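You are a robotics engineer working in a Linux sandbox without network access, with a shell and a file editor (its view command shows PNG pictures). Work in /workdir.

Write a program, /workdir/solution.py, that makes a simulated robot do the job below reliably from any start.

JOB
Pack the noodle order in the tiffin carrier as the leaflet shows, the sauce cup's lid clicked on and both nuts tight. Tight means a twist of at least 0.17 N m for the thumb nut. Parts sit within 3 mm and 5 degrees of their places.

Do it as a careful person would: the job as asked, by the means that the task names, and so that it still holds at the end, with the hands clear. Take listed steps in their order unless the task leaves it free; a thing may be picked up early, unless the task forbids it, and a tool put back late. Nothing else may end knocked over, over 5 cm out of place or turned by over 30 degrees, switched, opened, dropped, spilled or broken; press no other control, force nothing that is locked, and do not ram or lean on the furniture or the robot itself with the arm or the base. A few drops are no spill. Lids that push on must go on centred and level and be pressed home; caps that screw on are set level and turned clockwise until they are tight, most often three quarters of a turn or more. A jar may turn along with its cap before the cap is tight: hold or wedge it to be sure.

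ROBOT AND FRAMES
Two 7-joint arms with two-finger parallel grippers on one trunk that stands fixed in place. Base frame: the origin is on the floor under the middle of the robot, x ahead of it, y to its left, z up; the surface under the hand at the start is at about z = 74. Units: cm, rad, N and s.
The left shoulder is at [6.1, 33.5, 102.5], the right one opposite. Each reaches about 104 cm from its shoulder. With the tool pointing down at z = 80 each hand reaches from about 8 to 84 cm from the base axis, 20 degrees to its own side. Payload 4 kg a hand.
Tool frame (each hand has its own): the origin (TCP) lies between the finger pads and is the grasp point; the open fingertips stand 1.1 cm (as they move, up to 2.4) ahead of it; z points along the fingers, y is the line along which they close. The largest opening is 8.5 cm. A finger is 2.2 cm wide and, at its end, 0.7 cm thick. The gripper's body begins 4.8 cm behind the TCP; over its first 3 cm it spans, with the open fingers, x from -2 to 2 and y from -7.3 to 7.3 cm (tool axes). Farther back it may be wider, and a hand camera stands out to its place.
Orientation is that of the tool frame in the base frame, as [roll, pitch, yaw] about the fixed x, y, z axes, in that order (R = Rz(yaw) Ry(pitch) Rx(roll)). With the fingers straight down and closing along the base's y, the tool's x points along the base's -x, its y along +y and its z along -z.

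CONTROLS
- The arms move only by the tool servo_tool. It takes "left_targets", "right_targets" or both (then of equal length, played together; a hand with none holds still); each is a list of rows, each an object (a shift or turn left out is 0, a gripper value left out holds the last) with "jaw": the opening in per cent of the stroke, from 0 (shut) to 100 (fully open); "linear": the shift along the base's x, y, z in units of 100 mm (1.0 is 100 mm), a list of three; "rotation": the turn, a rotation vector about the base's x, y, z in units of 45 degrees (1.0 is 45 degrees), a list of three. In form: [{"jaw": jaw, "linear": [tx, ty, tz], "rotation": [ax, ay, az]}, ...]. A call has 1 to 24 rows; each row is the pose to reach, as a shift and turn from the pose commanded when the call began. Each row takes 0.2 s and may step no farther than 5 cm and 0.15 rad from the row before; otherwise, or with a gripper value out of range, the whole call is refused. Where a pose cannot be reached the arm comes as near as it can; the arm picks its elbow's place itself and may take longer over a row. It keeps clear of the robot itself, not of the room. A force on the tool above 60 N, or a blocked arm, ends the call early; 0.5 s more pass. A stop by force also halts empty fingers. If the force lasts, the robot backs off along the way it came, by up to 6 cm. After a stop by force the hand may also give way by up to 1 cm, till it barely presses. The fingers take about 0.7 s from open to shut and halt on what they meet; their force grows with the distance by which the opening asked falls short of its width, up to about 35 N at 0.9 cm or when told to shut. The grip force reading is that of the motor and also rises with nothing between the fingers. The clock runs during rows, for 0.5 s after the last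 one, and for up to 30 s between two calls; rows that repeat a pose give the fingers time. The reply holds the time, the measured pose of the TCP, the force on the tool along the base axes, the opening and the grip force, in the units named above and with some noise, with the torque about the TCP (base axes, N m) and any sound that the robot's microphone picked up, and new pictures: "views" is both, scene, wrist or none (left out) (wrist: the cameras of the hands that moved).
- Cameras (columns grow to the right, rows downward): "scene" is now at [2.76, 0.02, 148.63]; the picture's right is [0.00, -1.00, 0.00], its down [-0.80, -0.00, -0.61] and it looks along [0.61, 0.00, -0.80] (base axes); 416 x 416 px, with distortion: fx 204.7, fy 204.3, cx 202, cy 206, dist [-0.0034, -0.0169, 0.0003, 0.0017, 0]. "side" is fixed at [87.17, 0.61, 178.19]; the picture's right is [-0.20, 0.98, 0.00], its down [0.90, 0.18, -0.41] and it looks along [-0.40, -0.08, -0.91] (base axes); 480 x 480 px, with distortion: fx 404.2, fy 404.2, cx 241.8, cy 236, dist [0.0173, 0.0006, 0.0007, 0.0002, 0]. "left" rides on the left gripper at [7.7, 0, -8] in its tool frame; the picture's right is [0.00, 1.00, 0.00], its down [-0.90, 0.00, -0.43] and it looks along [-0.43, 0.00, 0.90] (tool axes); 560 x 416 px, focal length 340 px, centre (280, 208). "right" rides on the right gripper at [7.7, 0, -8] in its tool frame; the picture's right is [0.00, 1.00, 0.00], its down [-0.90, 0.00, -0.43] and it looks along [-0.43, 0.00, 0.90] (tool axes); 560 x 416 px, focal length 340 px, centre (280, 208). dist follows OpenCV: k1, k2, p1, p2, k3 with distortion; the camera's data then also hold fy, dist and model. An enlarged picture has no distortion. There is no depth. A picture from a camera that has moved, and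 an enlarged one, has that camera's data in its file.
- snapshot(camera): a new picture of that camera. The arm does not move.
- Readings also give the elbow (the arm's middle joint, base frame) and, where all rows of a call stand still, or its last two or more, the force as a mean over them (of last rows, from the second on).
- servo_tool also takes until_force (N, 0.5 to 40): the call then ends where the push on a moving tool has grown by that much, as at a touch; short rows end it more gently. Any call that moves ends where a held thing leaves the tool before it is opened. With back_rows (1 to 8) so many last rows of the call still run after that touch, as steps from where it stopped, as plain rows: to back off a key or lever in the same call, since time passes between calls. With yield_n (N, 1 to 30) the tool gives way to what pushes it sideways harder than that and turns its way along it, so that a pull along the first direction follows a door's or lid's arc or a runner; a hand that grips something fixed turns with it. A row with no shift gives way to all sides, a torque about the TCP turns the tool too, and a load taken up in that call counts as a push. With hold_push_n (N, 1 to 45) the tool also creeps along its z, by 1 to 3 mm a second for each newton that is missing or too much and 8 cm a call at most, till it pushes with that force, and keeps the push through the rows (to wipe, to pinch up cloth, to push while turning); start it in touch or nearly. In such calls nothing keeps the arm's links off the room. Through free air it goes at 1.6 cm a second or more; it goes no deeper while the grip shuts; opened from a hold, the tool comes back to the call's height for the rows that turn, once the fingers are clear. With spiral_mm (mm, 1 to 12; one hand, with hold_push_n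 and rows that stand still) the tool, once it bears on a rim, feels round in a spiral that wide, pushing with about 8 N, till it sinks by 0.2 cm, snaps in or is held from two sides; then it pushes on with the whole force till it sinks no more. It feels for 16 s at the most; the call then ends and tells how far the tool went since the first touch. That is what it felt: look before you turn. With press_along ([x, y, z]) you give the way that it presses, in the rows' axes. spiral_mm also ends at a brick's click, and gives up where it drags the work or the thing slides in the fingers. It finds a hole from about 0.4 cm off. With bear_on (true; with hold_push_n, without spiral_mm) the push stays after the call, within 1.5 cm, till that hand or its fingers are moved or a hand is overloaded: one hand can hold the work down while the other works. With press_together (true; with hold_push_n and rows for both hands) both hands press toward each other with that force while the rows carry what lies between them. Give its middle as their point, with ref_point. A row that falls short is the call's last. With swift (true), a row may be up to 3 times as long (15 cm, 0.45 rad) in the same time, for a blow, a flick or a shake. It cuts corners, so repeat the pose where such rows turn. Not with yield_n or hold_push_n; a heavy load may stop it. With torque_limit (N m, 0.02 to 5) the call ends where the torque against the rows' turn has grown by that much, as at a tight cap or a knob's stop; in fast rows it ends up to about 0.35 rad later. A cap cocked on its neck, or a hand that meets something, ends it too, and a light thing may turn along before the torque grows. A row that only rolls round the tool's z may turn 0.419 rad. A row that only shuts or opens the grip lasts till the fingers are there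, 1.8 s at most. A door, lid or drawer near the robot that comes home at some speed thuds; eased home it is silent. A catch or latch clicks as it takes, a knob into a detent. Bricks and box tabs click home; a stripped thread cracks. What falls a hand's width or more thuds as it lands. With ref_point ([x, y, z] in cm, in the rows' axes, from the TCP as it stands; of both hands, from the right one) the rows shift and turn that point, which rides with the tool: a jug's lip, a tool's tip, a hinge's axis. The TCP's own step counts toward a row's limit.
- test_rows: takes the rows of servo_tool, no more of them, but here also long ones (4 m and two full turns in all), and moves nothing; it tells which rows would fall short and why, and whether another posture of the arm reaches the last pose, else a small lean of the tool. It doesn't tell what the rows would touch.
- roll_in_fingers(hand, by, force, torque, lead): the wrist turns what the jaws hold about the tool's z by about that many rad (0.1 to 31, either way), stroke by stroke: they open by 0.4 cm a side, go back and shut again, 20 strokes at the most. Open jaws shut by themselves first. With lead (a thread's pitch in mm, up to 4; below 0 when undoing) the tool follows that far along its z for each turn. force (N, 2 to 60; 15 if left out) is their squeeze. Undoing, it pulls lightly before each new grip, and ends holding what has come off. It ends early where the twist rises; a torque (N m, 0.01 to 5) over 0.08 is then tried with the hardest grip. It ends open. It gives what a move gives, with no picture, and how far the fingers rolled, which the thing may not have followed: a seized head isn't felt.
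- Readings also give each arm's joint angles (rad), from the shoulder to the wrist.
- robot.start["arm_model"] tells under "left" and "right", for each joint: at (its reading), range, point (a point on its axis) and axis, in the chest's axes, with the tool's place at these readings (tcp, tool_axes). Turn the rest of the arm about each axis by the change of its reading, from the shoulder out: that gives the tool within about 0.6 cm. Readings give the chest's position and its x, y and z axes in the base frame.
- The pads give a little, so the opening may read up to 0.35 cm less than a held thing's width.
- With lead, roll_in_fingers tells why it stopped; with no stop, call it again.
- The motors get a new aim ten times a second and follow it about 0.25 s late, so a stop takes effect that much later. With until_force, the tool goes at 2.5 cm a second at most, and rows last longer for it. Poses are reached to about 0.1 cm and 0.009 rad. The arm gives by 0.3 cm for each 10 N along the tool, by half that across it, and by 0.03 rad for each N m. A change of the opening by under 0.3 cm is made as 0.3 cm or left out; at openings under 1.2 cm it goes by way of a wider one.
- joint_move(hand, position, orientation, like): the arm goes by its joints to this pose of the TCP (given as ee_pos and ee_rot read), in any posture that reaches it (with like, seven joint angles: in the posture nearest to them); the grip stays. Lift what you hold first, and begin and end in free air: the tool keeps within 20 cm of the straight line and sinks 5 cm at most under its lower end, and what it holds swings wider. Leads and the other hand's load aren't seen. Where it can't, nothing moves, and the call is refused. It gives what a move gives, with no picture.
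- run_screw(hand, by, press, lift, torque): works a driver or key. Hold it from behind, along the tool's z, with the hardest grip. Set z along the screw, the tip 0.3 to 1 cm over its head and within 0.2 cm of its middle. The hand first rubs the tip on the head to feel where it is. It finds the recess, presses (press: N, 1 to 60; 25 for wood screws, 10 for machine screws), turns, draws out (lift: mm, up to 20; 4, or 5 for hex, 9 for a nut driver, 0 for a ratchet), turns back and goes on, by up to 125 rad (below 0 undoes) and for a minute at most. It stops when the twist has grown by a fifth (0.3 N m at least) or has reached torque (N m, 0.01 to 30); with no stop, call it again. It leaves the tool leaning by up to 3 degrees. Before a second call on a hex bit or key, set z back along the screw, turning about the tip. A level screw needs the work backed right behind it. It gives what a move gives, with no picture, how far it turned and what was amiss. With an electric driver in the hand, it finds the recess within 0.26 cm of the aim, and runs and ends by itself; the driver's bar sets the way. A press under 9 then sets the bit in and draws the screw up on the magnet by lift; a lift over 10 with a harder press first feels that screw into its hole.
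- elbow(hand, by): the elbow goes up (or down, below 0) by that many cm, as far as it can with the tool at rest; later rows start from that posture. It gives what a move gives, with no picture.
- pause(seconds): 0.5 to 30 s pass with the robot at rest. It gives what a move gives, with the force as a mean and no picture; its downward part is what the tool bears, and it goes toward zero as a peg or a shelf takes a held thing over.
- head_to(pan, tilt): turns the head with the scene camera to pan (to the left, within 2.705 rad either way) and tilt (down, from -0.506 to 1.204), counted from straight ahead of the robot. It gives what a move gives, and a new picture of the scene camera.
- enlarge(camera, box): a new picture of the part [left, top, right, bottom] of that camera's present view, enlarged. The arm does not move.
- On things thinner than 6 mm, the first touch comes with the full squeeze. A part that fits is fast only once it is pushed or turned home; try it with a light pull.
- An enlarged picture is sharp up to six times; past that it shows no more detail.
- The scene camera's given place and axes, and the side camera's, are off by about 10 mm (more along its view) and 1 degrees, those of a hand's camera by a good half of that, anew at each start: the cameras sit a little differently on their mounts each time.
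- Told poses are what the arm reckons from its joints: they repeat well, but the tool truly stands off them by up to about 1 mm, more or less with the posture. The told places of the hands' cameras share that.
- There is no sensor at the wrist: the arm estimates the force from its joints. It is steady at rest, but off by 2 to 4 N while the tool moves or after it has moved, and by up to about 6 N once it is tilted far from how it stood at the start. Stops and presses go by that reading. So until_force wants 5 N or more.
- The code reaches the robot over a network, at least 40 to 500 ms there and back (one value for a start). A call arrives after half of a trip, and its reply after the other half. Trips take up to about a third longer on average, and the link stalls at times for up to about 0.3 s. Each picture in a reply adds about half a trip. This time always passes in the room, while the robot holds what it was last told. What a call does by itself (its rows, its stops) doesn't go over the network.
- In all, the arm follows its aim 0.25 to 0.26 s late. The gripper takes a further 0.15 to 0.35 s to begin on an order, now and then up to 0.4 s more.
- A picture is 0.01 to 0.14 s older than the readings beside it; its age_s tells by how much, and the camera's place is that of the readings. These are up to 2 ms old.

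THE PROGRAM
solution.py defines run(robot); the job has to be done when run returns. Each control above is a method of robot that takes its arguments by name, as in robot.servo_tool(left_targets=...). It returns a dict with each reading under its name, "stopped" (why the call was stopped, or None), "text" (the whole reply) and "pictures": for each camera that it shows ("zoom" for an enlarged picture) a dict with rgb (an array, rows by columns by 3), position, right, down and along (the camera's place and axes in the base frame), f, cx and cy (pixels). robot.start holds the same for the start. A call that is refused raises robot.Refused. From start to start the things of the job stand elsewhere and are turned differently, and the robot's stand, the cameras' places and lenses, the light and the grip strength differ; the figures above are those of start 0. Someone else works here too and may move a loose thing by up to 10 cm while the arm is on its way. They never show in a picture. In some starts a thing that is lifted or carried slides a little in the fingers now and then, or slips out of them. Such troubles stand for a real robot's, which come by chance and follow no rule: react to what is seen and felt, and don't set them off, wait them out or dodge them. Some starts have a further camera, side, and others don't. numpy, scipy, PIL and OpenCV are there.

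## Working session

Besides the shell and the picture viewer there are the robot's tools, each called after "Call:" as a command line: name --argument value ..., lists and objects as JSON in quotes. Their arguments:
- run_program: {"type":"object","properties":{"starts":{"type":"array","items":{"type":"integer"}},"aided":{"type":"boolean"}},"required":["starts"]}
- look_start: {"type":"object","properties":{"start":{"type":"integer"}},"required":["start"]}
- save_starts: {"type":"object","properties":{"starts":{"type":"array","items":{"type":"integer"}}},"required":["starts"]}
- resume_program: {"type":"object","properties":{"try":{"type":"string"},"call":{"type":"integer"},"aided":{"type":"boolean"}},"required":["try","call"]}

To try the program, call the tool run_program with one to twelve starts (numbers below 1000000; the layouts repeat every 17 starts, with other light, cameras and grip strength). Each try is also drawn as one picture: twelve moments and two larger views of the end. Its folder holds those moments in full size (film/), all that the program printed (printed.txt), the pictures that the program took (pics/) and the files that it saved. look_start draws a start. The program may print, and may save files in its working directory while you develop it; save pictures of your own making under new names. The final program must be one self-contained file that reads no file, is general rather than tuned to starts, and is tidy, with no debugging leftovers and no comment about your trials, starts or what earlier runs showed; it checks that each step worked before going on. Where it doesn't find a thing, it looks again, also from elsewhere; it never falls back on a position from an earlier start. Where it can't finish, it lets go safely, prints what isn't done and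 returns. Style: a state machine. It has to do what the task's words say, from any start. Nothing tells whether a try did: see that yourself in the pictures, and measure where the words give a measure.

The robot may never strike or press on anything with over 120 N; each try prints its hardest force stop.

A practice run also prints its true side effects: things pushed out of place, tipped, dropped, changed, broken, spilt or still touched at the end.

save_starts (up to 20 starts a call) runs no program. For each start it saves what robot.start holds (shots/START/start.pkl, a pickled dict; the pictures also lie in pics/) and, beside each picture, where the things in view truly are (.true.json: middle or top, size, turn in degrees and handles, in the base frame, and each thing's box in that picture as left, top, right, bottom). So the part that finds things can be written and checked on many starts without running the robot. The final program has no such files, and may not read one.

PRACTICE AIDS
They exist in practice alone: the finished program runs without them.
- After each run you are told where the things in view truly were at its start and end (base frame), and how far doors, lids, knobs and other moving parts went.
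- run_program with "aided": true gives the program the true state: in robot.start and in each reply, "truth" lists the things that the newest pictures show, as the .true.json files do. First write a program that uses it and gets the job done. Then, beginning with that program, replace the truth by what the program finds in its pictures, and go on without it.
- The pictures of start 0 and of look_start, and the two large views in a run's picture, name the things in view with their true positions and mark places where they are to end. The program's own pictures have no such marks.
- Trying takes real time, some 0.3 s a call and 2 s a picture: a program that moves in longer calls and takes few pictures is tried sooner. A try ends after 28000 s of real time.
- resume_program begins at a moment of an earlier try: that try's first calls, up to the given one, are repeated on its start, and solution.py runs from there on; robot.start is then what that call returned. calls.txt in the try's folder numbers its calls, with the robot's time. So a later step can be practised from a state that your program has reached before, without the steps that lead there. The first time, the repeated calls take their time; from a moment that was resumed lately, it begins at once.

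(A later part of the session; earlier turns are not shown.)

```bash
cd /workdir; cat dev/src/25_outline.py dev/src/30_view.py dev/src/35_mount.py
```

```text
# ---------------------------------------------------------------- outlines
#
# An outline is a function of the eye's place, in the thing's axes. It gives an array with one row
# for each sample of an edge: its point, its tangent and its polarity (1: brighter on the outer
# side, -1: darker there, 0: either).

def ring(centre, radius, count, polarity=0):
    angle = (np.arange(count) + 0.5) * TURN / count
    cos, sin, zero = np.cos(angle), np.sin(angle), np.zeros(count)
    return np.c_[np.array(centre) + radius * np.c_[cos, sin, zero], -sin, cos, zero, zero + polarity]


def line(a, b, count, polarity=0):
    a, b = vec(*a), vec(*b)
    share = (np.arange(count)[:, None] + 0.5) / count
    return np.c_[a + share * (b - a), np.tile(unit(b - a), (count, 1)), np.full(count, polarity)]


def shifted(edges, *shift):
    return edges + np.r_[shift, 0, 0, 0, 0]


def flank(edges, radius, eye):
    """One side of a tube round these edges."""
    return np.c_[edges[:, :3] + radius * unit(np.cross(edges[:, :3] - eye, edges[:, 3:6])), edges[:, 3:]]


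def lathe(profile, count, eye, polarity=0):
    """The silhouette of a round convex body; its profile lists radii and heights from the bottom up."""
    profile, edges = np.array(profile), ring((0, 0, 0), 1, count, polarity)
    widening, rise = np.diff(profile, axis=0).T
    shown = ((edges[:, :2] @ eye[:2])[:, None] - profile[:-1, 0]) * rise > (eye[2] - profile[:-1, 1]) * widening
    radius, height = profile[np.c_[shown, np.ones(count)].argmax(1)].T
    return np.c_[edges[:, :2] * radius[:, None], height, edges[:, 3:]]


def oval(radius, height):
    return [(radius * math.sin(a), height * (1 - math.cos(a)) / 2) for a in np.linspace(0.2, 2.9, 20)]


def tab(side, inner, outer, half_width, top, thickness, count, eye):
    """The three free edges of a flat tab on the x axis, with the lower edges that show."""
    corners = [(side * x, side * y, top) for x, y in
               ((inner, -half_width), (outer, -half_width), (outer, half_width), (inner, half_width))]
    edges = np.vstack([line(a, b, count) for a, b in zip(corners, corners[1:])])
    facing = (unit(eye - edges[:, :3]) * np.cross(edges[:, 3:6], UP)).sum(1) > 0.15
    return np.vstack([edges, shifted(edges[facing], 0, 0, -thickness)])


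def behind_drum(points, eye, radius, top):
    """Which points an upright drum at the origin hides from an eye above it."""
    ray = eye - points
    rise = np.clip((top - points[:, 2]) / np.maximum(ray[:, 2], 1e-6), 0, 1)
    nearest = -(points[:, :2] * ray[:, :2]).sum(1) / np.maximum((ray[:, :2] ** 2).sum(1), 1e-9)
    passing = points[:, :2] + np.clip(nearest, 0, rise)[:, None] * ray[:, :2]
    return (points[:, 2] < top) & (np.linalg.norm(passing, axis=1) < radius)


def behind_rod(points, eye, a, b, radius):
    """Which points a thick rod from a to b hides."""
    beads = np.linspace(a, b, 9) - eye
    sight = points - eye
    apart = np.linalg.norm(np.cross(beads, unit(sight)[:, None]), axis=2)
    return (apart < radius).any(1)


# ---------------------------------------------------------------- pictures

class View:
    """A picture of a hand's camera, with the pose of that hand."""

    def __init__(self, picture, tool, mount):
        self.rgb = np.ascontiguousarray(picture['rgb'])
        self.f, self.centre = picture['f'], vec(picture['cx'], picture['cy']) - 0.5
        self.tool, self.mount = tool, mount
        self.log = cv2.GaussianBlur(np.log(self.rgb.astype(np.float32) + 25), (0, 0), 0.7)
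        self.maps = {}
        self.clear = np.pad(np.ones(np.array(self.rgb.shape[:2]) - 6, np.float32), 3)

    @property
    def camera(self):
        return self.tool @ self.mount

    def pixels(self, local):
        return self.centre + self.f * local[..., :2] / np.maximum(local[..., 2:], 0.5)

    def project(self, points):
        return self.pixels(self.camera.inv()(points))

    def sample(self, image, pixels):
        return cv2.remap(image, pixels.astype(np.float32), None, cv2.INTER_LINEAR)

    def shows(self, points):
        return self.sample(self.clear, self.project(points)[None])[0] > 0.5

    def cover(self, hull, pose):
        """Leaves out the part of the picture that this hull fills."""
        for row in hull:
            corners = self.project(pose(skin_of([row + vec(0, 0, 0, 0.08, 0.08, 0.08, 0)], 1.5 if row[6] else 20)))
            cv2.fillConvexPoly(self.clear, cv2.convexHull(corners.round().astype(np.int32)), 0)
        self.maps = {}
        return self

    def grain(self, blur):
        """Which way the edges run at each pixel, as a doubled angle, spread over about so many pixels."""
        level = round(2 * math.log2(max(blur, 1)))
        if level not in self.maps:
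            dx, dy = (cv2.Sobel(self.log, -1, a, b, scale=1 / 8) for a, b in ((1, 0), (0, 1)))
            xx, yy, xy = (dx * dx).sum(2), (dy * dy).sum(2), (dx * dy).sum(2)
            grain = np.dstack([xx - yy, 2 * xy]) * (self.clear / (xx + yy + 0.025 ** 2))[..., None]
            spread = 2 ** (level / 2)
            self.maps[level] = cv2.GaussianBlur(grain, (0, 0), spread) * math.hypot(1, spread / 1.5)
        return self.maps[level]

    def tone(self):
        """Red over green, blue over green and brightness at each pixel, compared with the table's."""
        if 'tone' not in self.maps:
            red, green, blue = cv2.split(self.log)
            tone = np.dstack([red - green, blue - green, green])
            table = TABLETOP[self.shows(TABLETOP)]
            samples = self.sample(tone, self.project(table)[None])[0] if len(table) > 20 else tone[self.clear > 0]
            self.maps['tone'] = tone - np.median(samples, axis=0)
        return self.maps['tone']

    def likeness(self, colour, pixels):
        """How much these pixels are of the colour, and which of them show."""
        (middle, spread), shown = COLOURS[colour], self.sample(self.clear, pixels)
        unlike = (abs(self.sample(self.tone(), pixels) - middle) / spread).max(2)
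        return np.array([np.clip((1.6 - unlike) / 0.6, 0, 1) * shown, shown])

    def contrast(self, pixels, normals, polarity, offsets):
        """The strength of an edge at these offsets, half a pixel apart, along each normal."""
        steps = np.r_[offsets[0] - 0.5, offsets, offsets[-1] + 0.5]
        centres = pixels[:, None] + steps[:, None] * normals[:, None]
        along = 1.5 * np.c_[-normals[:, 1], normals[:, 0]][:, None]
        profile = sum(self.sample(self.log, centres + k * along) for k in (-1, 0, 1)) / 3
        slope = profile[:, 2:] - profile[:, :-2]
        wrong = (polarity[:, None] * slope.sum(2) < 0) | (self.sample(self.clear, centres[:, 1:-1]) < 1)
        return np.where(wrong, 0, np.linalg.norm(slope, axis=2))


def nudged(pose, frame, step):
    """The pose after a step: a shift along and a turn about the frame's axes."""
    return frame @ Pose(step[:3], turned(step[3:])) @ frame.inv() @ pose


def lattice(extent, spacing, *directions):
    """Steps that shift along the directions, up to the extent either way."""
    ticks = np.arange(-extent, extent + spacing / 2, spacing)
    shifts = np.array(list(itertools.product(ticks, repeat=len(directions)))) @ np.array(directions)
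    return np.c_[shifts, 0 * shifts]


def evidence(jobs, pose, steps, blur, frame=None, patches=()):
    """How well the views bear a thing out at each of these steps from the pose, give or take blur (cm).

    jobs holds pairs of an outline and a view, patches pairs of points on the thing and their colour.
    """
    frame = frame or Pose(pose.p)
    turns = frame.R @ Rotation.from_rotvec(steps[:, 3:]).as_matrix() @ frame.R.T
    axes, origins = turns @ pose.R, frame(steps[:, :3]) + turns @ (pose.p - frame.p)
    total, weight = np.zeros(len(steps)), np.full(len(steps), 0.3)
    for outline, view in jobs:
        camera = view.camera
        edges = outline(pose.inv()(camera.p))
        seen_at = camera.inv()(origins)
        extent = np.linalg.norm(edges[:, :3], axis=1).max()
        near = (abs(seen_at[:, :2]) - extent < (seen_at[:, 2:] + extent) * FIELD).all(1)
        if not near.any():
            continue
        into_camera, seen_at = axes[near].transpose(0, 2, 1) @ camera.R, seen_at[near, None]
        points, tangents = edges[:, :3] @ into_camera + seen_at, edges[:, 3:6] @ into_camera
        u, v = np.moveaxis(unit(tangents[..., :2] * points[..., 2:] - points[..., :2] * tangents[..., 2:]), 2, 0)
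        pixels = view.pixels(points)
        grain = view.sample(view.grain(blur * view.f / max(5, np.median(points[:, 0, 2]))), pixels)
        clear = view.sample(view.clear, pixels)
        share = clear.mean(1)
        score = (np.minimum(grain[..., 0] * (v * v - u * u) - 2 * grain[..., 1] * u * v, 1) * clear).mean(1)
        for spots, colour in patches:
            like, shown = view.likeness(colour, view.pixels(spots @ into_camera + seen_at)).mean(2)
            score = np.maximum(score, 0) * (0.1 + 0.9 * like / np.maximum(shown, 0.3))
        total[near] += score * share
        weight[near] += share ** 2
    return total / weight


def search(jobs, pose, slack, blurs, frame=None, patches=(), count=300):
    """Tries many poses within the slack (cm, rad), ever closer round the best. Gives the pose and its evidence."""
    frame = frame or Pose(pose.p)
    slack = np.maximum(vec(*slack), 1e-7)
    dice = np.random.default_rng(0)
    best, spread, score = np.zeros(6), slack, np.zeros(1)
    for blur in blurs:
        steps = best + spread * np.r_[np.zeros((1, 6)), dice.normal(size=(count, 6))]
        score = evidence(jobs, pose, steps, blur, frame, patches)
        order = np.argsort(0.01 * ((steps / slack) ** 2).sum(1) - score)
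        best, score = steps[order[0]], score[order[0]]
        spread = 0.3 * spread + 0.7 * np.sqrt(((steps[order[1:count // 20]] - best) ** 2).mean(0))
    return nudged(pose, frame, best), float(score)


class Trace:
    """An outline laid over a view, each sample matched to the likeliest edge within reach (cm)."""

    def __init__(self, outline, pose, view, reach):
        camera = view.camera
        edges = outline(pose.inv()(camera.p))
        edges = edges[view.shows(pose(edges[:, :3]))]
        self.view, self.points, self.polarity = view, pose(edges[:, :3]), edges[:, 6]
        self.pixels = view.project(self.points)
        if len(edges):
            outward = np.cross(self.points - camera.p, edges[:, 3:6] @ pose.R.T) @ camera.R
            outward /= np.linalg.norm(outward[:, :2], axis=1, keepdims=True)
            scale = view.f / camera.inv()(self.points)[:, 2]
            span = reach * float(np.median(scale)) + 1.5
            self.gain = scale[:, None] * outward @ camera.R.T
            self.miss, strength = self.match(outward[:, :2], span)
            self.trust = np.clip((strength - 0.012) / 0.05, 0, 1)
            self.spread = np.full(len(edges), max(0.6, span / 5))
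            self.borne_out = (abs(self.miss) < 0.8 + 0.02 * scale) & (strength > 0.03)

    def match(self, normals, span):
        offsets = np.arange(-math.ceil(span), math.ceil(span) + 0.1, 0.5)
        strength = self.view.contrast(self.pixels, normals, self.polarity, offsets)
        middle = strength[:, 1:-1]
        peaks = np.where((middle >= strength[:, :-2]) & (middle > strength[:, 2:]), middle, 0)
        best = (np.sqrt(peaks) * np.exp(-(offsets[1:-1] / span) ** 2)).argmax(1)
        before, top, after = (strength[np.arange(len(best)), best + k] for k in range(3))
        shift = 0.25 * (before - after) / np.minimum(before - 2 * top + after, -1e-6)
        return offsets[best + 1] + np.clip(shift, -0.5, 0.5), peaks[np.arange(len(best)), best]

    def rows(self, frame):
        """How far each sample moves in the picture for a step in the frame's axes."""
        return np.c_[self.gain @ frame.R, np.cross(self.points - frame.p, self.gain) @ frame.R]


def traces_of(jobs, pose, reach):
    traces = [Trace(outline, pose, view, reach) for outline, view in jobs]
    return [trace for trace in traces if len(trace.points) > 3]


def support(traces):
    """The share of the samples that lies on edges."""
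    return float(np.concatenate([t.borne_out for t in traces]).mean()) if traces else 0.0


def robust_step(traces, rows, slack, so_far):
    """The change of the unknowns that brings most samples onto their edges."""
    rows, slack = np.vstack(rows), np.maximum(vec(*slack), 1e-7)
    miss, trust, spread = (np.concatenate([getattr(t, name) for t in traces]) for name in ('miss', 'trust', 'spread'))
    step = np.zeros(len(slack))
    for softness in (3, 2, 1, 1, 1):
        weight = trust / (1 + ((miss - rows @ step) / (softness * spread)) ** 2) ** 2 / (2 * spread) ** 2
        step = np.linalg.solve(rows.T @ (rows * weight[:, None]) + np.diag(slack ** -2),
                               rows.T @ (weight * miss) - so_far / slack ** 2)
    return step


def fit(jobs, pose, slack, reaches, frame=None):
    """Draws a thing's outlines onto the edges nearby. Gives the pose and its support."""
    frame = frame or Pose(pose.p)
    so_far, traces = np.zeros(6), []
    for reach in reaches:
        traces = traces_of(jobs, pose, reach)
        if traces:
            step = robust_step(traces, [t.rows(frame) for t in traces], slack, so_far)
            pose, frame, so_far = nudged(pose, frame, step), frame.moved(frame.R @ step[:3]), so_far + step
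    return pose, support(traces)


# ---------------------------------------------------------------- the cameras' mounts

def pad_outline(shut):
    """The edges of the light strips on the finger pads, in tool axes."""
    half, top = (0.07, -1.34) if shut else (4.41, -2.65)
    edges = []
    for s in SIDES:
        inner, outer = s * half, s * (half + 0.5)
        edges += [line((1.1, inner, top + 0.1), (1.1, inner, top + 3.1), 24, s),
                  line((1.1, outer, top + 0.2), (1.1, outer, top + 2.3), 18, -s),
                  line((1.1, inner + s * 0.08, top), (1.1, outer - s * 0.08, top), 10, -s)]
        if shut:
            edges.append(line((1.1, outer + s * 0.05, top + 2.54), (1.1, outer + s * 0.35, top + 2.54), 10, -s))
        else:
            edges.append(line((1.1, inner - s * 0.25, top - 0.31), (1.1, inner + s * 0.05, top - 0.31), 6, -s))
    edges = np.vstack(edges)
    return lambda eye: edges


def best_shift(jobs, pose, shifts, blur):
    """The shift, each half of the outline on edges of its own polarity, that suits the views best."""
    score = np.zeros(len(shifts))
    for outline, view in jobs:
        edges = outline(None)
        points = pose(edges[:, :3])
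        scale = view.f / norm(points.mean(0) - view.camera.p)
        normals = blur * scale * unit((np.cross(points - view.camera.p, edges[:, 3:6] @ pose.R.T) @ view.camera.R)[:, :2])
        pixels = view.project(points + shifts[:, None, :3])
        image = cv2.GaussianBlur(view.log.mean(2), (0, 0), 0.6 * blur * scale)
        slope = edges[:, 6] * (view.sample(image, pixels + normals) - view.sample(image, pixels - normals))
        shown = view.sample(view.clear, pixels + 2 * normals) * view.sample(view.clear, pixels - 2 * normals)
        score += (np.sqrt(np.clip(slope, 0, 0.3)) * shown).mean(1)
    return pose.moved(shifts[score.argmax(), :3])


def mount_from_pads(shut_view, open_views):
    """How the camera sits on the hand, from where it sees the finger pads."""
    tool = shut_view.tool
    for view in open_views:
        view.tool = tool
    jobs = [(pad_outline(True), shut_view)] + [(pad_outline(False), view) for view in open_views]
    across, along = tool.R[:, 1], tool.R @ unit(vec(1.1, 0, 0) - CAMERA.p)
    pads = best_shift(jobs[:1], tool, lattice(1.6, 0.04, across, np.cross(across, along)), 0.05)
    pads = best_shift(jobs[1:], pads, lattice(1.6, 0.04, unit(pads((1.1, 0, 0)) - shut_view.camera.p)), 0.08)
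    pads, share = fit(jobs, pads, [1, 1, 1, 0.03, 0.03, 0.03], [0.25, 0.2, 0.15, 0.1, 0.05, 0.03, 0.02])
    return pads.inv() @ shut_view.camera, jobs, share


def refined_mount(mount, pad_jobs, jobs, pose):
    """Adds views of a thing at rest from several sides, which settle the camera's tilt."""
    so_far, traces = np.zeros(12), []
    slack = [0.3] * 3 + [0.02] * 3 + [2, 2, 0.15, 0, 0, 0.3]
    for reach in (0.6, 0.4, 0.3, 0.2, 0.12, 0.08, 0.05, 0.04):
        for _, view in jobs + pad_jobs:
            view.mount = mount
        pads = traces_of(pad_jobs, pad_jobs[0][1].tool, min(reach, 0.15))
        traces = traces_of(jobs, pose, reach)
        rows = [np.c_[-t.rows(t.view.tool), t.rows(Pose(pose.p)) * (t in traces)] for t in pads + traces]
        step = robust_step(pads + traces, rows, slack, so_far)
        mount, pose = nudged(mount, Pose((0, 0, 0)), step[:6]), nudged(pose, Pose(pose.p), step[6:])
        so_far += step
    return mount, pose
```

```bash
cd /workdir; cat dev/src/40_parts.py dev/src/50_find.py dev/src/55_scene.py
```

```text
# ---------------------------------------------------------------- the parts
#
# Each part has its origin in the middle of its underside, z up and x along its length.

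TABLE = 74.0
TABLETOP = np.array([(x, y, TABLE) for x in np.arange(40, 86, 1.5) for y in np.arange(-48, 42, 1.5)])
ROD_X, ROD_RADIUS, ROD_TOP = 6.8, 0.298, 19.3
BASE_TOP = 0.83
TIN_RADIUS, TIN_TOP, TIN_FLOOR, TIN_PITCH, EAR_TOP = 5.43, 5.2, 0.7, 4.8, 4.2
BALL_RADIUS, BALL_PITCH = 1.33, 2.54
CUP_TOP, CAP_TOP, NUT_TOP, NEST_TOP = 2.82, 1.0, 1.37, 2.95
BAR_TOP, GRIP_AXIS = 2.1, 6.22
LID_SEAT, HANDLE_SEAT, NUT_SEAT = 15.0, 15.95, 18.05
BOARD_TOP = 0.8

# Colours as View.tone gives them, and by how much they vary.
COLOURS = {
    'green': ((-0.24, -0.17, -0.33), (0.15, 0.13, 0.45)),
    'yellow': ((0.16, -0.50, -0.25), (0.08, 0.25, 0.35)),
    'red': ((0.48, -0.04, -0.75), (0.27, 0.09, 0.40)),
    'wood': ((0.26, -0.16, -0.40), (0.11, 0.10, 0.35)),
    'meat': ((0.12, -0.13, 0.00), (0.05, 0.06, 0.40)),
    'noodle': ((0.20, -0.65, 0.00), (0.08, 0.20, 0.45)),
    'sauce': ((0.68, -0.26, -0.40), (0.30, 0.26, 0.40)),
    'orange': ((0.41, -0.47, 0.10), (0.15, 0.30, 0.30)),
    'cream': ((0.02, -0.09, 0.47), (0.07, 0.08, 0.20)),
    'white': ((0.02, -0.04, 0.42), (0.06, 0.06, 0.25)),
    'black': ((0.00, 0.00, -0.60), (0.05, 0.06, 0.42)),
    'paper': ((0.05, -0.09, 0.00), (0.03, 0.04, 0.30)),
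}


def rim_outline(eye):
    return np.vstack([flank(ring((0, 0, 5.05), 5.28, 72, s), s * 0.147, eye) for s in SIDES])


def ear_outline(eye):
    ears = np.vstack([e for s in SIDES for e in (ring((s * ROD_X, 0, EAR_TOP), 0.45, 20),
                                                 tab(s, 5.9, 7.87, 1.05, EAR_TOP, 0.3, 8, eye))])
    return ears[~behind_drum(ears[:, :3], eye, 5.5, 5.3)]


def tin_outline(eye):
    return np.vstack([rim_outline(eye), ear_outline(eye)])


def rod_outline(eye, side, low, high, count):
    rod = line((side * ROD_X, 0, low), (side * ROD_X, 0, high), count)
    return np.vstack([flank(rod, s * ROD_RADIUS, eye) for s in SIDES])


def tip_outline(eye, side, length):
    axis = vec(side * ROD_X, 0, 0)
    chamfer = lathe([(ROD_RADIUS, ROD_TOP - length), (ROD_RADIUS, ROD_TOP - 0.17), (0.2, ROD_TOP)], 24, eye - axis)
    end = np.vstack([ring((0, 0, ROD_TOP), 0.2, 16), chamfer[chamfer[:, 2] > ROD_TOP - 0.2]])
    return np.vstack([shifted(end, *axis), rod_outline(eye, side, ROD_TOP - length, ROD_TOP - 0.2, 14)])


def base_outline(eye):
    return np.vstack([ring((0, 0, BASE_TOP), 5.58, 48)] + [tab(s, 5.7, 8.08, 1.27, 0.78, 0.7, 5, eye) for s in SIDES])


def frame_outline(eye):
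    return np.vstack([base_outline(eye)] + [rod_outline(eye, s, 1.5, 19, 16) for s in SIDES])


def handle_outline(eye):
    bar = np.vstack([e for s in SIDES for e in (ring((s * ROD_X, 0, BAR_TOP), 0.4, 16),
                                                tab(s, 3.6, 8.0, 1.19, BAR_TOP, 0.25, 10, eye))])
    bar = bar[~behind_rod(bar[:, :3], eye, (-3, 0, GRIP_AXIS), (3, 0, GRIP_AXIS), 0.85)]
    grip = line((-2, 0, GRIP_AXIS), (2, 0, GRIP_AXIS), 14)
    return np.vstack([bar] + [flank(grip, s * 0.79, eye) for s in SIDES])


def lid_rim_outline(eye):
    return lathe([(5.4, 0.57), (5.4, 0.8)], 80, eye)


def lid_outline(eye):
    return np.vstack([lid_rim_outline(eye), lathe([(1.03, 1.15), (1.03, 2.26)], 24, eye, 1)])


def cup_outline(eye):
    wall = lathe([(2.05, 0), (2.4, 2.7)], 32, eye)
    return np.vstack([ring((0, 0, CUP_TOP), 2.45, 48, -1), ring((0, 0, CUP_TOP), 2.31, 48, 1), wall[wall[:, 2] < 1]])


def cap_outline(eye):
    return lathe([(2.75, 0), (2.75, 0.85), (2.68, CAP_TOP)], 60, eye)


def nut_outline(eye):
    return np.vstack([lathe([(1.2, 0), (1.2, 1.27), (1.1, NUT_TOP)], 40, eye, 1), ring((0, 0, NUT_TOP), 0.34, 10, 1)])


def skewer_outline(eye):
    balls = []
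    for k in (-1, 0, 1):
        edges = ring((0, 0, 0), BALL_RADIUS, 36)
        centre = vec(k * BALL_PITCH, 0, BALL_RADIUS)
        facing = turned(lean_between(UP, unit(eye - centre)))
        edges = np.c_[edges[:, :3] @ facing.T + centre, edges[:, 3:6] @ facing.T, edges[:, 6]]
        for other in {-1, 0, 1} - {k}:
            centre = vec(other * BALL_PITCH, 0, BALL_RADIUS)
            edges = edges[~behind_rod(edges[:, :3], eye, centre, centre, 1.1 * BALL_RADIUS)]
        balls.append(edges)
    return np.vstack(balls)


def nest_outline(eye):
    return lathe(oval(2.68, NEST_TOP), 48, eye)


def board_outline(eye):
    return np.vstack([tab(s, 0, 10, 4.25, BOARD_TOP, 0, 12, -UP) for s in SIDES])


def leaflet_face(across, up):
    return vec(-9.65 + 13.4 * up, 21 * across, 26.5 * up)


def leaflet_outline(eye):
    corners = [leaflet_face(*corner) for corner in ((-1, 0.5), (-1, 0), (1, 0), (1, 0.5))]
    return np.vstack([line(a, b, 16) for a, b in zip(corners, corners[1:])])


def leaflet_skin():
    face = [leaflet_face(across, up) for across in np.linspace(-1, 1, 31) for up in np.linspace(0, 1, 22)]
    ends = [leaflet_face(s, up) + vec(back, 0, 0) for s in SIDES for up in np.linspace(0, 1, 22)
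            for back in np.arange(1.5, 19.3 * (1 - up) + 1, 1.5)]
    return np.array(face + ends)


def disc(radius, z, x=0.0):
    return np.vstack([ring((x, 0, z), radius * share, count)[:, :3] for share, count in ((0.4, 3), (1, 7))])


class Shape:
    """What is known beforehand of a kind of part.

    Its patches tell where it has which colour, the first of them in its middle; one without is spotted
    by a ring. Its slack tells how far it may lie off level, where it can lie on the board.
    """

    def __init__(self, outline, hull, patches=(), cue=None, yaws=(0.0,), slack=(0, 0, 0), skin=None):
        self.outline, self.hull, self.patches, self.cue, self.yaws = outline, np.array(hull), patches, cue, yaws
        self.round = len(yaws) == 1
        self.slack = vec(0.4, 0.4, *slack, 0 if self.round else 0.07)
        self.skin = skin_of(self.hull) if skin is None else skin
        self.footprint = np.unique(skin_of(self.hull).round(1) * vec(1, 1, 0), axis=0)
        self.radius = float(np.linalg.norm(self.skin[:, :2], axis=1).max())
        self.height = float(self.skin[:, 2].max())


HALF_TURN = np.arange(20) * math.pi / 20
FRAME = Shape(frame_outline, [puck(5.58, 0, BASE_TOP), block((-8.1, -1.3, 0), (8.1, 1.3, 0.8))]
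              + [puck(0.3, 0, ROD_TOP, s * ROD_X) for s in SIDES], cue=ring((0, 0, 0.6), 5.58, 24), yaws=HALF_TURN)
TIN = Shape(tin_outline, [puck(TIN_RADIUS, 0, TIN_TOP), block((-7.9, -1.1, 3.9), (7.9, 1.1, EAR_TOP))],
            cue=ring((0, 0, 5.05), 5.28, 24), yaws=HALF_TURN,
            skin=np.vstack([ring((0, 0, z), r, 40)[:, :3] for r, z in ((5.13, 5.1), (5.43, 5.1), (5.3, 3), (5.3, 1))]
                           + [tab(s, 5.4, 7.9, 1.1, EAR_TOP, 0, 3, -UP)[:, :3] for s in SIDES]))
SKEWER = Shape(skewer_outline, [block((-3.7, -1.3, 0), (3.7, 1.3, 2.6)), block((-4.6, -0.2, 1.1), (4.6, 0.2, 1.5))],
               [(np.vstack([disc(0.7, BALL_RADIUS, k * BALL_PITCH) for k in (-1, 0, 1)]), 'meat')],
               yaws=HALF_TURN, slack=(0.4, 0, 0.15))
NEST = Shape(nest_outline, [puck(2.65, 0, NEST_TOP)], [(disc(1.7, 2.0), 'noodle')], slack=(0.4, 0, 0))
CUP = Shape(cup_outline, [puck(2.46, 0, CUP_TOP)], [(disc(1.2, 2.2), 'sauce')])
CAP = Shape(cap_outline, [puck(2.75, 0, CAP_TOP)], [(disc(1.9, 0.8), 'orange')])
LID = Shape(lid_outline, [puck(5.43, 0, 0.9), puck(1.0, 0, 2.4)],
            [(disc(0.45, 1.9), 'black'), (ring((0, 0, 0.8), 4.2, 12)[:, :3], 'cream')])
HANDLE = Shape(handle_outline, [block((-8, -1.2, 1.8), (8, 1.2, BAR_TOP)), block((-4.6, -1.2, 0), (4.6, 1.2, 1.8)),
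                                block((-3.3, -0.8, BAR_TOP), (3.3, 0.8, 7.0))],
               [(line((-2, 0, GRIP_AXIS), (2, 0, GRIP_AXIS), 8)[:, :3], 'wood')], yaws=HALF_TURN)
NUT = Shape(nut_outline, [puck(1.2, 0, NUT_TOP)], [(disc(0.7, 0.8), 'black')])
BOARD = Shape(board_outline, [block((-10, -4.25, 0), (10, 4.25, 0.5))],
              [(np.vstack([disc(3, BOARD_TOP, x) for x in (-6, 0, 6)]), 'white')], yaws=HALF_TURN)
LEAFLET = Shape(leaflet_outline, [block((-9.65, -21, 0), (25, 21, 26.5))],
                [(np.array([leaflet_face(a, up) for a in np.linspace(-0.95, 0.95, 10) for up in (0.03, 0.2)]), 'paper')],
                yaws=np.arange(-7, 8) * rad(4), skin=leaflet_skin())


class Part:
    """A thing on the table and where it was last seen."""

    def __init__(self, name, shape, pose=None):
        self.name, self.shape, self.pose = name, shape, pose
        self.packed = False

    def points(self):
        return self.pose(self.shape.skin)


# ---------------------------------------------------------------- finding things

CONVINCING = 0.3         # the least evidence on which a thing counts as seen


def worth_trying(shape, views, cells):
    """At which of these places on the table the views show the shape's ring, or the colour of its middle."""
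    if shape.cue is not None:
        jobs = [(lambda eye: shape.cue, view) for view in views]
        score = evidence(jobs, upright((0, 0, 0)), np.c_[cells, 0 * cells], 0.4)
        return score > max(0.15, 0.4 * score.max())
    spots, colour = shape.patches[0]
    likeness, shown = sum(view.likeness(colour, view.project(cells + spots.mean(0))[None])[:, 0] for view in views)
    return likeness > 0.3 * shown + 0.1


def candidates(shape, views, low, high, count):
    """The poses between two corners of the table in which the views bear the shape out best, with their evidence."""
    spacing = max(0.6, shape.radius / 12)
    xs, ys = (np.arange(a, b, spacing) for a, b in zip(low[:2], high[:2]))
    cells = np.array([(x, y, TABLE) for x in xs for y in ys])
    kept = np.ones(len(cells), bool) if shape is LEAFLET else worth_trying(shape, views, cells)
    if not kept.any():
        return []
    sketch = shape.outline(vec(0.1, 0.1, 60))
    sketch = sketch[::math.ceil(len(sketch) / 45)]
    jobs, steps = [(lambda eye: sketch, view) for view in views], np.c_[cells, 0 * cells][kept]
    scores = np.zeros((len(shape.yaws), len(cells)))
    scores[:, kept] = [evidence(jobs, upright((0, 0, 0), yaw), steps, 0.75 * spacing, patches=shape.patches)
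                       for yaw in shape.yaws]
    score = scores.max(0).reshape(len(xs), len(ys))
    peaks = np.flatnonzero((score == cv2.dilate(score, np.ones((7, 7)))) & (score > max(0.02, 0.25 * score.max())))
    found = []
    for peak in sorted(peaks, key=lambda k: -score.flat[k])[:count]:
        pose = upright(cells[peak], shape.yaws[scores[:, peak].argmax()])
        jobs = [(shape.outline, view) for view in views]
        found.append(search(jobs, pose, shape.slack, (0.4, 0.3, 0.25, 0.2), pose, shape.patches, 120))
    return sorted(found, key=lambda entry: -entry[1])


def wall_colour(pose, views):
    """The colour of the outer wall of a tin at this pose."""
    votes = {'green': 0.0, 'yellow': 0.0, 'red': 0.0}
    wall = np.vstack([ring((0, 0, z), 5.28, 36)[:, :3] for z in (1.5, 2.5, 3.5)])
    for view in views:
        facing = (unit(pose.inv()(view.camera.p) - wall)[:, :2] * wall[:, :2]).sum(1) / 5.28
        for colour in votes:
            likeness = view.likeness(colour, view.project(pose(wall))[None])[0, 0]
            votes[colour] += float(likeness @ np.maximum(facing - 0.15, 0))
    return max(votes, key=votes.get) if max(votes.values()) > 0.3 else 'unknown'


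def overlap(one, other):
    """Whether two parts would stand in each other."""
    if BOARD in (one.shape, other.shape):
        return False
    return any(gap(a.shape.hull, a.pose, b.pose(b.shape.hull[:1, :3])) < 0 or gap(a.shape.hull, a.pose, b.points()) < -0.7
               for a, b in ((one, other), (other, one)))


def identify(shape, parts, views, others, low, high):
    """For each of these parts of one shape the pose at which the views show it, clear of the others, or None."""
    found, poses = [], []
    for pose, score in candidates(shape, views, low, high, 4 + len(parts)):
        twin = Part('', shape, pose)
        clash = any(overlap(twin, part) for part in others + found)
        dbg('   candidate', parts[0].name, pose, '%.2f' % score, 'clash' * clash)  #D
        if score > CONVINCING and not clash:
            found.append(twin)
    for part in parts:
        matches = [twin for twin in found if shape is not TIN or wall_colour(twin.pose, views) in part.name]
        poses.append(matches[0].pose if matches else None)
        found = [twin for twin in found if twin not in matches[:1]]
    return poses


# ---------------------------------------------------------------- the table

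class Scene:
    """The things on the table, in the order in which they are best told apart."""

    LOW, HIGH = vec(28, -60), vec(97, 52)

    def __init__(self):
        self.lid, self.frame = Part('tiffin lid', LID), Part('frame', FRAME)
        self.tins = [Part(colour + ' tin', TIN) for colour in ('green', 'yellow', 'red')]
        self.leaflet, self.handle = Part('leaflet', LEAFLET), Part('handle', HANDLE)
        self.cup, self.cap = Part('sauce cup', CUP), Part('cup lid', CAP)
        self.nest, self.skewer = Part('noodle nest', NEST), Part('skewer', SKEWER)
        self.nuts = [Part('first nut', NUT), Part('second nut', NUT)]
        self.parts = [self.lid, *self.tins, self.frame, self.leaflet, self.handle, self.cup, self.cap,
                      self.nest, self.skewer, *self.nuts, Part('board', BOARD)]
        self.phantoms = []       # places where a close look has twice shown nothing
        self.covered = np.zeros((0, 2))      # where things have stood, so that there is table

    def known(self, *without):
        return [part for part in self.parts if part.pose is not None and part not in without]

    def points(self, *without):
        return np.vstack([np.zeros((0, 3))] + [part.points() for part in self.known(*without)])

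    def carrier(self):
        return [self.frame] + [part for part in self.parts if part.packed]

    def carrier_shape(self):
        """The frame as it looks with what is packed so far."""
        tins = [tin for tin in self.tins if tin.packed]
        if not tins:
            return FRAME
        height = BASE_TOP + TIN_PITCH * (len(tins) - 1)
        layers = [(partial(rod_outline, side=s, low=height + TIN_TOP, high=ROD_TOP - 0.2, count=12), (0, 0, 0))
                  for s in SIDES] + [(ear_outline, (0, 0, height))]
        if self.handle.packed:
            layers = [(handle_outline, (0, 0, HANDLE_SEAT))]
            layers += [(nut_outline, self.frame.pose.inv()(nut.pose.p)) for nut in self.nuts if nut.packed]
        layers.append((lid_rim_outline, (0, 0, LID_SEAT)) if self.lid.packed else (rim_outline, (0, 0, height)))

        def outline(eye):
            return np.vstack([shifted(layer(eye - place), *place) for layer, place in layers])
        return Shape(outline, FRAME.hull, cue=shifted(TIN.cue, 0, 0, height), yaws=HALF_TURN)

    def move_carrier(self, pose):
        """Notes where the frame stands now, and with it all that is packed."""
        old = self.frame.pose or pose
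        change = upright(pose.p, old.yaw + wrap(pose.yaw - old.yaw, math.pi)) @ old.inv()
        for part in self.carrier():
            part.pose = change @ (part.pose or pose)

    def rod(self, sign):
        """Which end of the frame's x axis lies to the left (1) or the right (-1)."""
        return 1 if sign * self.frame.pose.R[1, 0] > 0 else -1

    def recognise(self, parts, views, low=LOW, high=HIGH):
        """Finds these loose parts in the views. Gives those that aren't there."""
        missing = []
        for shape, group in itertools.groupby([part for part in self.parts if part in parts], lambda part: part.shape):
            group = list(group)
            others = self.known(*group, *(self.carrier() if shape is FRAME else ()))
            others += [phantom for phantom in self.phantoms if phantom.shape is shape]
            if shape is LEAFLET:
                poses = identify(shape, group, views, [], vec(70, -35), vec(110, 30))
            else:
                poses = identify(self.carrier_shape() if shape is FRAME else shape, group, views, others, low, high)
            for part, pose in zip(group, poses):
                if pose is None:
                    missing.append(part)
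                elif shape is FRAME:
                    self.move_carrier(pose)
                else:
                    part.pose = pose
                    if shape is not LEAFLET:
                        self.covered = np.vstack([self.covered, part.points()[:, :2]])
        return missing

    def refine(self, views):
        """Sets the loose things where these views show them best."""
        for part in self.known():
            shape = part.shape
            part.pose = search([(shape.outline, view) for view in views], part.pose, shape.slack,
                               (0.3, 0.25, 0.2, 0.15), part.pose, shape.patches, 120)[0]

    def rooms(self, part, poses):
        """How much room the part would have round it in each of these poses; none where the table may end."""
        taken = cKDTree(np.vstack([other.pose(other.shape.footprint)[:, :2] for other in self.known(part)]))
        sides, inset = ConvexHull(self.covered).equations, min(part.shape.radius, 5.5)
        return [float(taken.query(pose(part.shape.footprint)[:, :2])[0].min())
                if (sides @ vec(*pose.p[:2], 1)).max() < -inset else 0.0 for pose in poses]
```

```bash
cd /workdir; cat dev/src/60_plan.py
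```

```text
# ---------------------------------------------------------------- ways to hold the parts

ALL_ROUND = np.arange(24) * TURN / 24
EITHER_WAY = (0.0, math.pi)
PITCHES = (0.0, 0.35, -0.35, 0.55, -0.55, 0.75, -0.75)


class Grip:
    """A pose of the tool in a part's axes, in which the fingertips reach down to a given point."""

    def __init__(self, point, width, yaw=0.0, pitch=0.0, packs=True):
        axes = rz(yaw) @ DOWN @ turned([0, pitch, 0])
        tip = vec(-0.65 * np.sign(pitch), 0, tips_ahead(width))
        self.pose = Pose(vec(*point) + 0.45 * abs(math.sin(pitch)) * UP - axes @ tip, axes)
        self.packs = packs
        self.effort = abs(pitch) * (5 if pitch > 0 else 9)      # a low camera sees the part badly

    def rolled(self, angle, height):
        """This grip, swung about a level bar that runs along the part at this height."""
        self.pose = Pose(height * UP, turned([angle, 0, 0])) @ self.pose.up(-height)
        self.effort += 5 * abs(angle)
        return self


class Hold:
    """How a kind of part is held: its width in the fingers, the opening asked, its grips, and how it may slide."""

    def __init__(self, width, squeeze, grips, play):
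        self.width, self.squeeze, self.grips, self.play = width, squeeze, grips, vec(*play)
        self.narrow, self.wide = width + 0.95, width + 2.3

    def fits(self, opening):
        """Whether fingers that stand this far apart have the part between them."""
        return max(self.squeeze + 0.12, self.width - 0.45) < opening < self.width + 0.45


def round_hold(width, squeeze, tips, steepest=0.0):
    grips = [Grip((0, 0, tips), width, 0, pitch, abs(pitch) <= steepest) for pitch in PITCHES]
    return Hold(width, squeeze, grips, (0.3, 0.05, 0.2, 0.01, 0.04, 0))


HOLDS = {
    FRAME: Hold(0.58, 0, [Grip((ROD_X, 0, 14.8), 0.58, s * math.pi / 2, pitch) for pitch in PITCHES[:3] for s in SIDES],
                (0, 0, 0.2, 0.02, 0.04, 0.05)),
    TIN: Hold(0.48, 0, [Grip(5.16 * heading(math.pi / 2 + off) + 2 * UP, 0.48, off + flip, pitch, not (off or pitch))
                        for pitch in PITCHES for off in (0, 0.45, -0.45, 0.9, -0.9) for flip in EITHER_WAY],
              (0.03, 0.02, 0.3, 0.006, 0.04, 0.05)),
    SKEWER: Hold(2.56, 2.32, [Grip((0, 0, 0.95), 2.56, s * 0.32, pitch, not pitch) for pitch in PITCHES for s in SIDES],
                 (0.3, 0.08, 0.2, 0, 0.05, 0.05)),
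    HANDLE: Hold(1.57, 0, [Grip((0, 0, 4.4), 1.57, 0, pitch, abs(pitch) < 0.4) for pitch in PITCHES]
                 + [Grip((0, 0, 4.4), 1.57, packs=abs(roll) < 0.4).rolled(roll, GRIP_AXIS) for roll in PITCHES[1:5]],
                 (0.3, 0.04, 0.2, 0.03, 0.04, 0.01)),
    NEST: round_hold(5.15, 4.9, 1.0), CUP: round_hold(4.8, 4.5, 1.1), CAP: round_hold(5.47, 5.2, 0.2),
    LID: round_hold(2.03, 0, 1.15, 0.35), NUT: round_hold(2.35, 0, 0.3),
}


# ---------------------------------------------------------------- room to move

ENTRY = TABLE + ROD_TOP + 1.3        # the height at which a part passes over the rods


class Body:
    """The room that a hand takes up, with what it carries."""

    def __init__(self, opening, load=None, held=None):
        self.solids = [(gripper_hull(opening), Pose((0, 0, 0)))] + ([(load.hull, held)] if load else [])

    def gap(self, pose, points):
        return min(gap(hull, pose @ offset, points) for hull, offset in self.solids)

    def lowest(self, pose):
        return min(lowest(hull, pose @ offset) for hull, offset in self.solids)


def route(arm, goal, body, points, floor):
    """Rows that lead up, across with the body above the floor, and down to the goal."""

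    def climb(pose, extra, inward):
        """The highest pose in reach above this one, and the nearest one from which to cross."""
        height = pose.p[2] + max(0.0, floor + extra - body.lowest(pose))
        while pose.p[2] < height - 0.01 and arm.stretch(pose.up(1)) > 0.5:
            pose = pose.at_height(min(height, pose.p[2] + 1))
        inwards = -heading(bearing(arm.wrist_of(pose)))
        options = [pose.at_height(height).moved(by * inwards) for by in range(inward, 30)]
        return pose, next((option for option in options if arm.stretch(option) > 0.3), options[0])

    def passable(rows, wanted):
        return all(arm.stretch(row) > -0.2 for row in rows) and all(body.gap(row, points) > wanted for row in rows)

    if norm((goal.p - arm.pose.p)[:2]) < 6 and abs(arm.wound_yaw(goal) - arm.yaw_now()) < 0.4:
        if passable(arm.path([goal], 1.0), min(1.5, body.gap(arm.pose, points), body.gap(goal, points)) - 0.2):
            return arm.path([goal], 2.0)
    for extra, inward in ((0, 0), (3, 0), (0, 10), (7, 0), (4, 12), (0, 20), (9, 12), (9, 22), (16, 12)):
        (top, start), (over, end) = climb(arm.pose, extra, inward), climb(goal, extra, inward)
        goals = [top, start, end, over, goal]
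        wanted = min(1.2, body.gap(top, points) - 0.1, body.gap(over, points) - 0.1)
        crossing = arm.path(goals[:4], 2.0, unwind=end)[len(arm.path(goals[:1], 2.0)) - 1:]
        if passable(crossing, wanted):
            return arm.path(goals, unwind=end)
    raise Setback('the %s arm has no free way' % arm.side)


def viewpoints(arm, target, distance, points):
    """Poses from which the camera has the target in the middle of its picture, each with its awkwardness."""
    body, found = Body(STROKE), []
    for pitch, yaw in itertools.product((0, 0.25, -0.25, 0.5, -0.5), ALL_ROUND):
        axes = rz(yaw) @ DOWN @ turned([0, pitch, 0])
        pose = Pose(target - axes @ CAMERA(vec(0, 0, distance)), axes)
        if arm.margin(pose) > 1.5 and arm.sign * pose.p[1] > FAR_SIDE and body.gap(pose, points) > 3:
            found.append((pose, 4 * abs(pitch) + 0.3 * abs(arm.wound_yaw(pose) - arm.yaw_now())))
    return found


# ---------------------------------------------------------------- planning a carry

def hover_height(shape, grip, opening):
    """How far above its grip the open hand just clears the part."""
    return shape.height + 0.8 - lowest(finger_hull(opening)[[0, 5]], grip.pose)


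class Plan:
    """An arm takes a part that lies at start, by a grip and with an opening, and brings it to target."""

    def __init__(self, arm, part, grip, opening, start, target, packs):
        self.arm, self.part, self.grip, self.opening = arm, part, grip, opening
        self.start, self.target, self.packs = start, target, packs
        self.hold = HOLDS[part.shape]


class Planner:
    """Works out how a part is best carried."""

    def __init__(self, arms, scene, part):
        self.scene, self.part, self.hold = scene, part, HOLDS[part.shape]
        self.points = scene.points(part)
        self.spins = [upright((0, 0, 0), yaw) for yaw in (ALL_ROUND if part.shape.round else EITHER_WAY)]
        self.holders = list(itertools.product(arms, self.hold.grips))
        self.hulls = {opening: gripper_hull(opening) for opening in (self.hold.wide, self.hold.narrow)}
        self.takes = self.takes_at(part.pose, self.holders)

    def cost(self, arm, tool, rise, opening, least_gap):
        """What speaks against coming down to this pose from so much higher."""
        margin = min(arm.margin(tool), arm.margin(tool.up(rise)))
        if margin < 0.8 or arm.sign * tool.p[1] < FAR_SIDE or lowest(self.hulls[opening], tool) < TABLE + 0.1:
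            return math.inf
        room = gap(self.hulls[opening], tool, self.points)
        if room < least_gap:
            return math.inf
        return (0.4 * max(0, 3 - margin) + 0.8 * max(0, 2 - room) + 0.05 * max(0, -arm.sign * tool.p[1])
                + 0.15 * abs(arm.wound_yaw(tool) - math.pi) + 0.7 * (opening == self.hold.narrow)
                + 3 * self.hidden(tool.up(rise)(CAMERA.p), tool.p))

    def hidden(self, eye, target):
        """How much of the view from the eye to the target is blocked, from 0 to 1."""
        along = (self.points - eye) @ (target - eye) / norm(target - eye) ** 2
        apart = np.linalg.norm(self.points - eye - along[:, None] * (target - eye), axis=1)
        return min(1.0, np.sum((along > 0) & (along < 0.8) & (apart < 0.8 + 1.7 * along)) / 8)

    def ways(self, pose, holders, rise, openings, least_gap):
        """For each arm and grip that can get there: the cost, the part's pose as they face it, and the opening."""
        ways = {}
        for arm, grip in holders:
            best = min(((self.cost(arm, pose @ spin @ grip.pose, rise(grip), opening, least_gap), pose @ spin, opening)
                        for spin in self.spins for opening in openings), key=lambda way: way[0])
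            if best[0] < math.inf:
                ways[arm, grip] = best
        return ways

    def takes_at(self, pose, holders):
        return self.ways(pose, holders, lambda grip: hover_height(self.part.shape, grip, self.hold.wide),
                         (self.hold.wide, self.hold.narrow), 0.3)

    def carry(self, takes, places, packs):
        """The cheapest plan that joins one of the takes to one of the places."""
        holders = [holder for holder in takes if holder in places]
        if not holders:
            return None
        arm, grip = best = min(holders, key=lambda holder: takes[holder][0] + places[holder][0] + holder[1].effort)
        return Plan(arm, self.part, grip, takes[best][2], takes[best][1], places[best][1], packs)

    def set_down(self, spot):
        return self.carry(self.takes, self.ways(spot, self.takes, lambda grip: 3, [self.hold.narrow], 0.8), False)

    def pack(self, target, at_once=True):
        """The plan that packs the part, or else one that lays it where it can be taken to be packed."""
        places = self.ways(target, [(arm, grip) for arm, grip in self.holders if grip.packs],
                           lambda grip: ENTRY - target.p[2], [self.hold.narrow], 0.1)
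        plan = self.carry(self.takes, places, True) if at_once else None
        if plan or not places or not self.takes:
            return plan
        crews = [{arm for arm, _ in ways} for ways in (places, self.takes)]
        spots = [pose for pose in table_grid(72, 45, 1.5, self.part.shape.yaws[::5])
                 if all(any(arm.spare(pose.p + 10 * UP) > 3 for arm in crew) for crew in crews)]
        spots = [(0.04 * (norm(pose.p - self.part.pose.p) + norm(pose.p - target.p)) - min(room, 6), pose)
                 for pose, room in zip(spots, self.scene.rooms(self.part, spots)) if room > 1.5]
        for _, spot in sorted(spots, key=lambda entry: entry[0])[:40]:
            plan = self.takes_at(spot, places) and self.set_down(spot)
            if plan:
                return plan
        return None


def table_grid(depth, width, spacing, yaws):
    return [upright((x, y, TABLE), yaw) for x in np.arange(38, depth, spacing)
            for y in np.arange(-width, width, spacing) for yaw in yaws]


class Stations:
    """Rates the places where the frame might stand while it is packed."""

    def __init__(self, arms, scene):
        self.arms, self.scene = arms, scene
        self.points = scene.points(scene.frame, scene.tins[0])
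        self.fingers = finger_hull(HOLDS[TIN].narrow)
        self.shares = vec(*(np.mean([arm.sign * part.pose.p[1] > 0 for part in scene.known()]) for arm in arms))

    def rating(self, pose, least):
        """How well the arms get at a frame that stands so, or None where they have less to spare than this."""
        askew = wrap(pose.yaw - math.pi / 2, math.pi)
        pose = upright(pose.p, math.pi / 2 + askew)
        first_tin = pose @ HOLDS[TIN].grips[0].pose.up(BASE_TOP)
        spots = pose([(ROD_X, 0, 23.3), (-ROD_X, 0, 23.3), (0, 0, 27.5), (0, 5.2, 25)])
        spare = np.array([[arm.spare(spot) for spot in spots] for arm in self.arms])
        needed = min(spare[0, 0], spare[1, 1], spare[:, 2].max())
        if needed < least or abs(askew) > rad(32):
            return None
        room = gap(self.fingers, first_tin, self.points)
        if room < least - 0.4:
            return None
        return min(needed, 2.5) + min(room, 1.5) + float(self.shares @ np.clip(spare, 0, 2).sum(1)) - abs(askew)

    def suits(self):
        return self.rating(self.scene.frame.pose, 0.85) is not None

    def plan(self):
        """The plan that sets the frame at the best of them."""
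        frame = self.scene.frame
        rated = [(self.rating(pose, 1.1), pose) for pose in table_grid(68, 12, 0.7, np.radians((75, 90, 105)))]
        rated = [(rating, pose) for rating, pose in rated if rating is not None]
        rooms = self.scene.rooms(frame, [pose for _, pose in rated])
        stations = [(rating + 2 * min(room, 1.5) + 0.4 * min(room, 5) - 0.03 * norm(pose.p - frame.pose.p), pose)
                    for (rating, pose), room in zip(rated, rooms) if room > 0.7]
        planner = Planner(self.arms, self.scene, frame)
        plans = (planner.set_down(pose) for _, pose in sorted(stations, key=lambda entry: -entry[0])[:40])
        return next(filter(None, plans), None)
```

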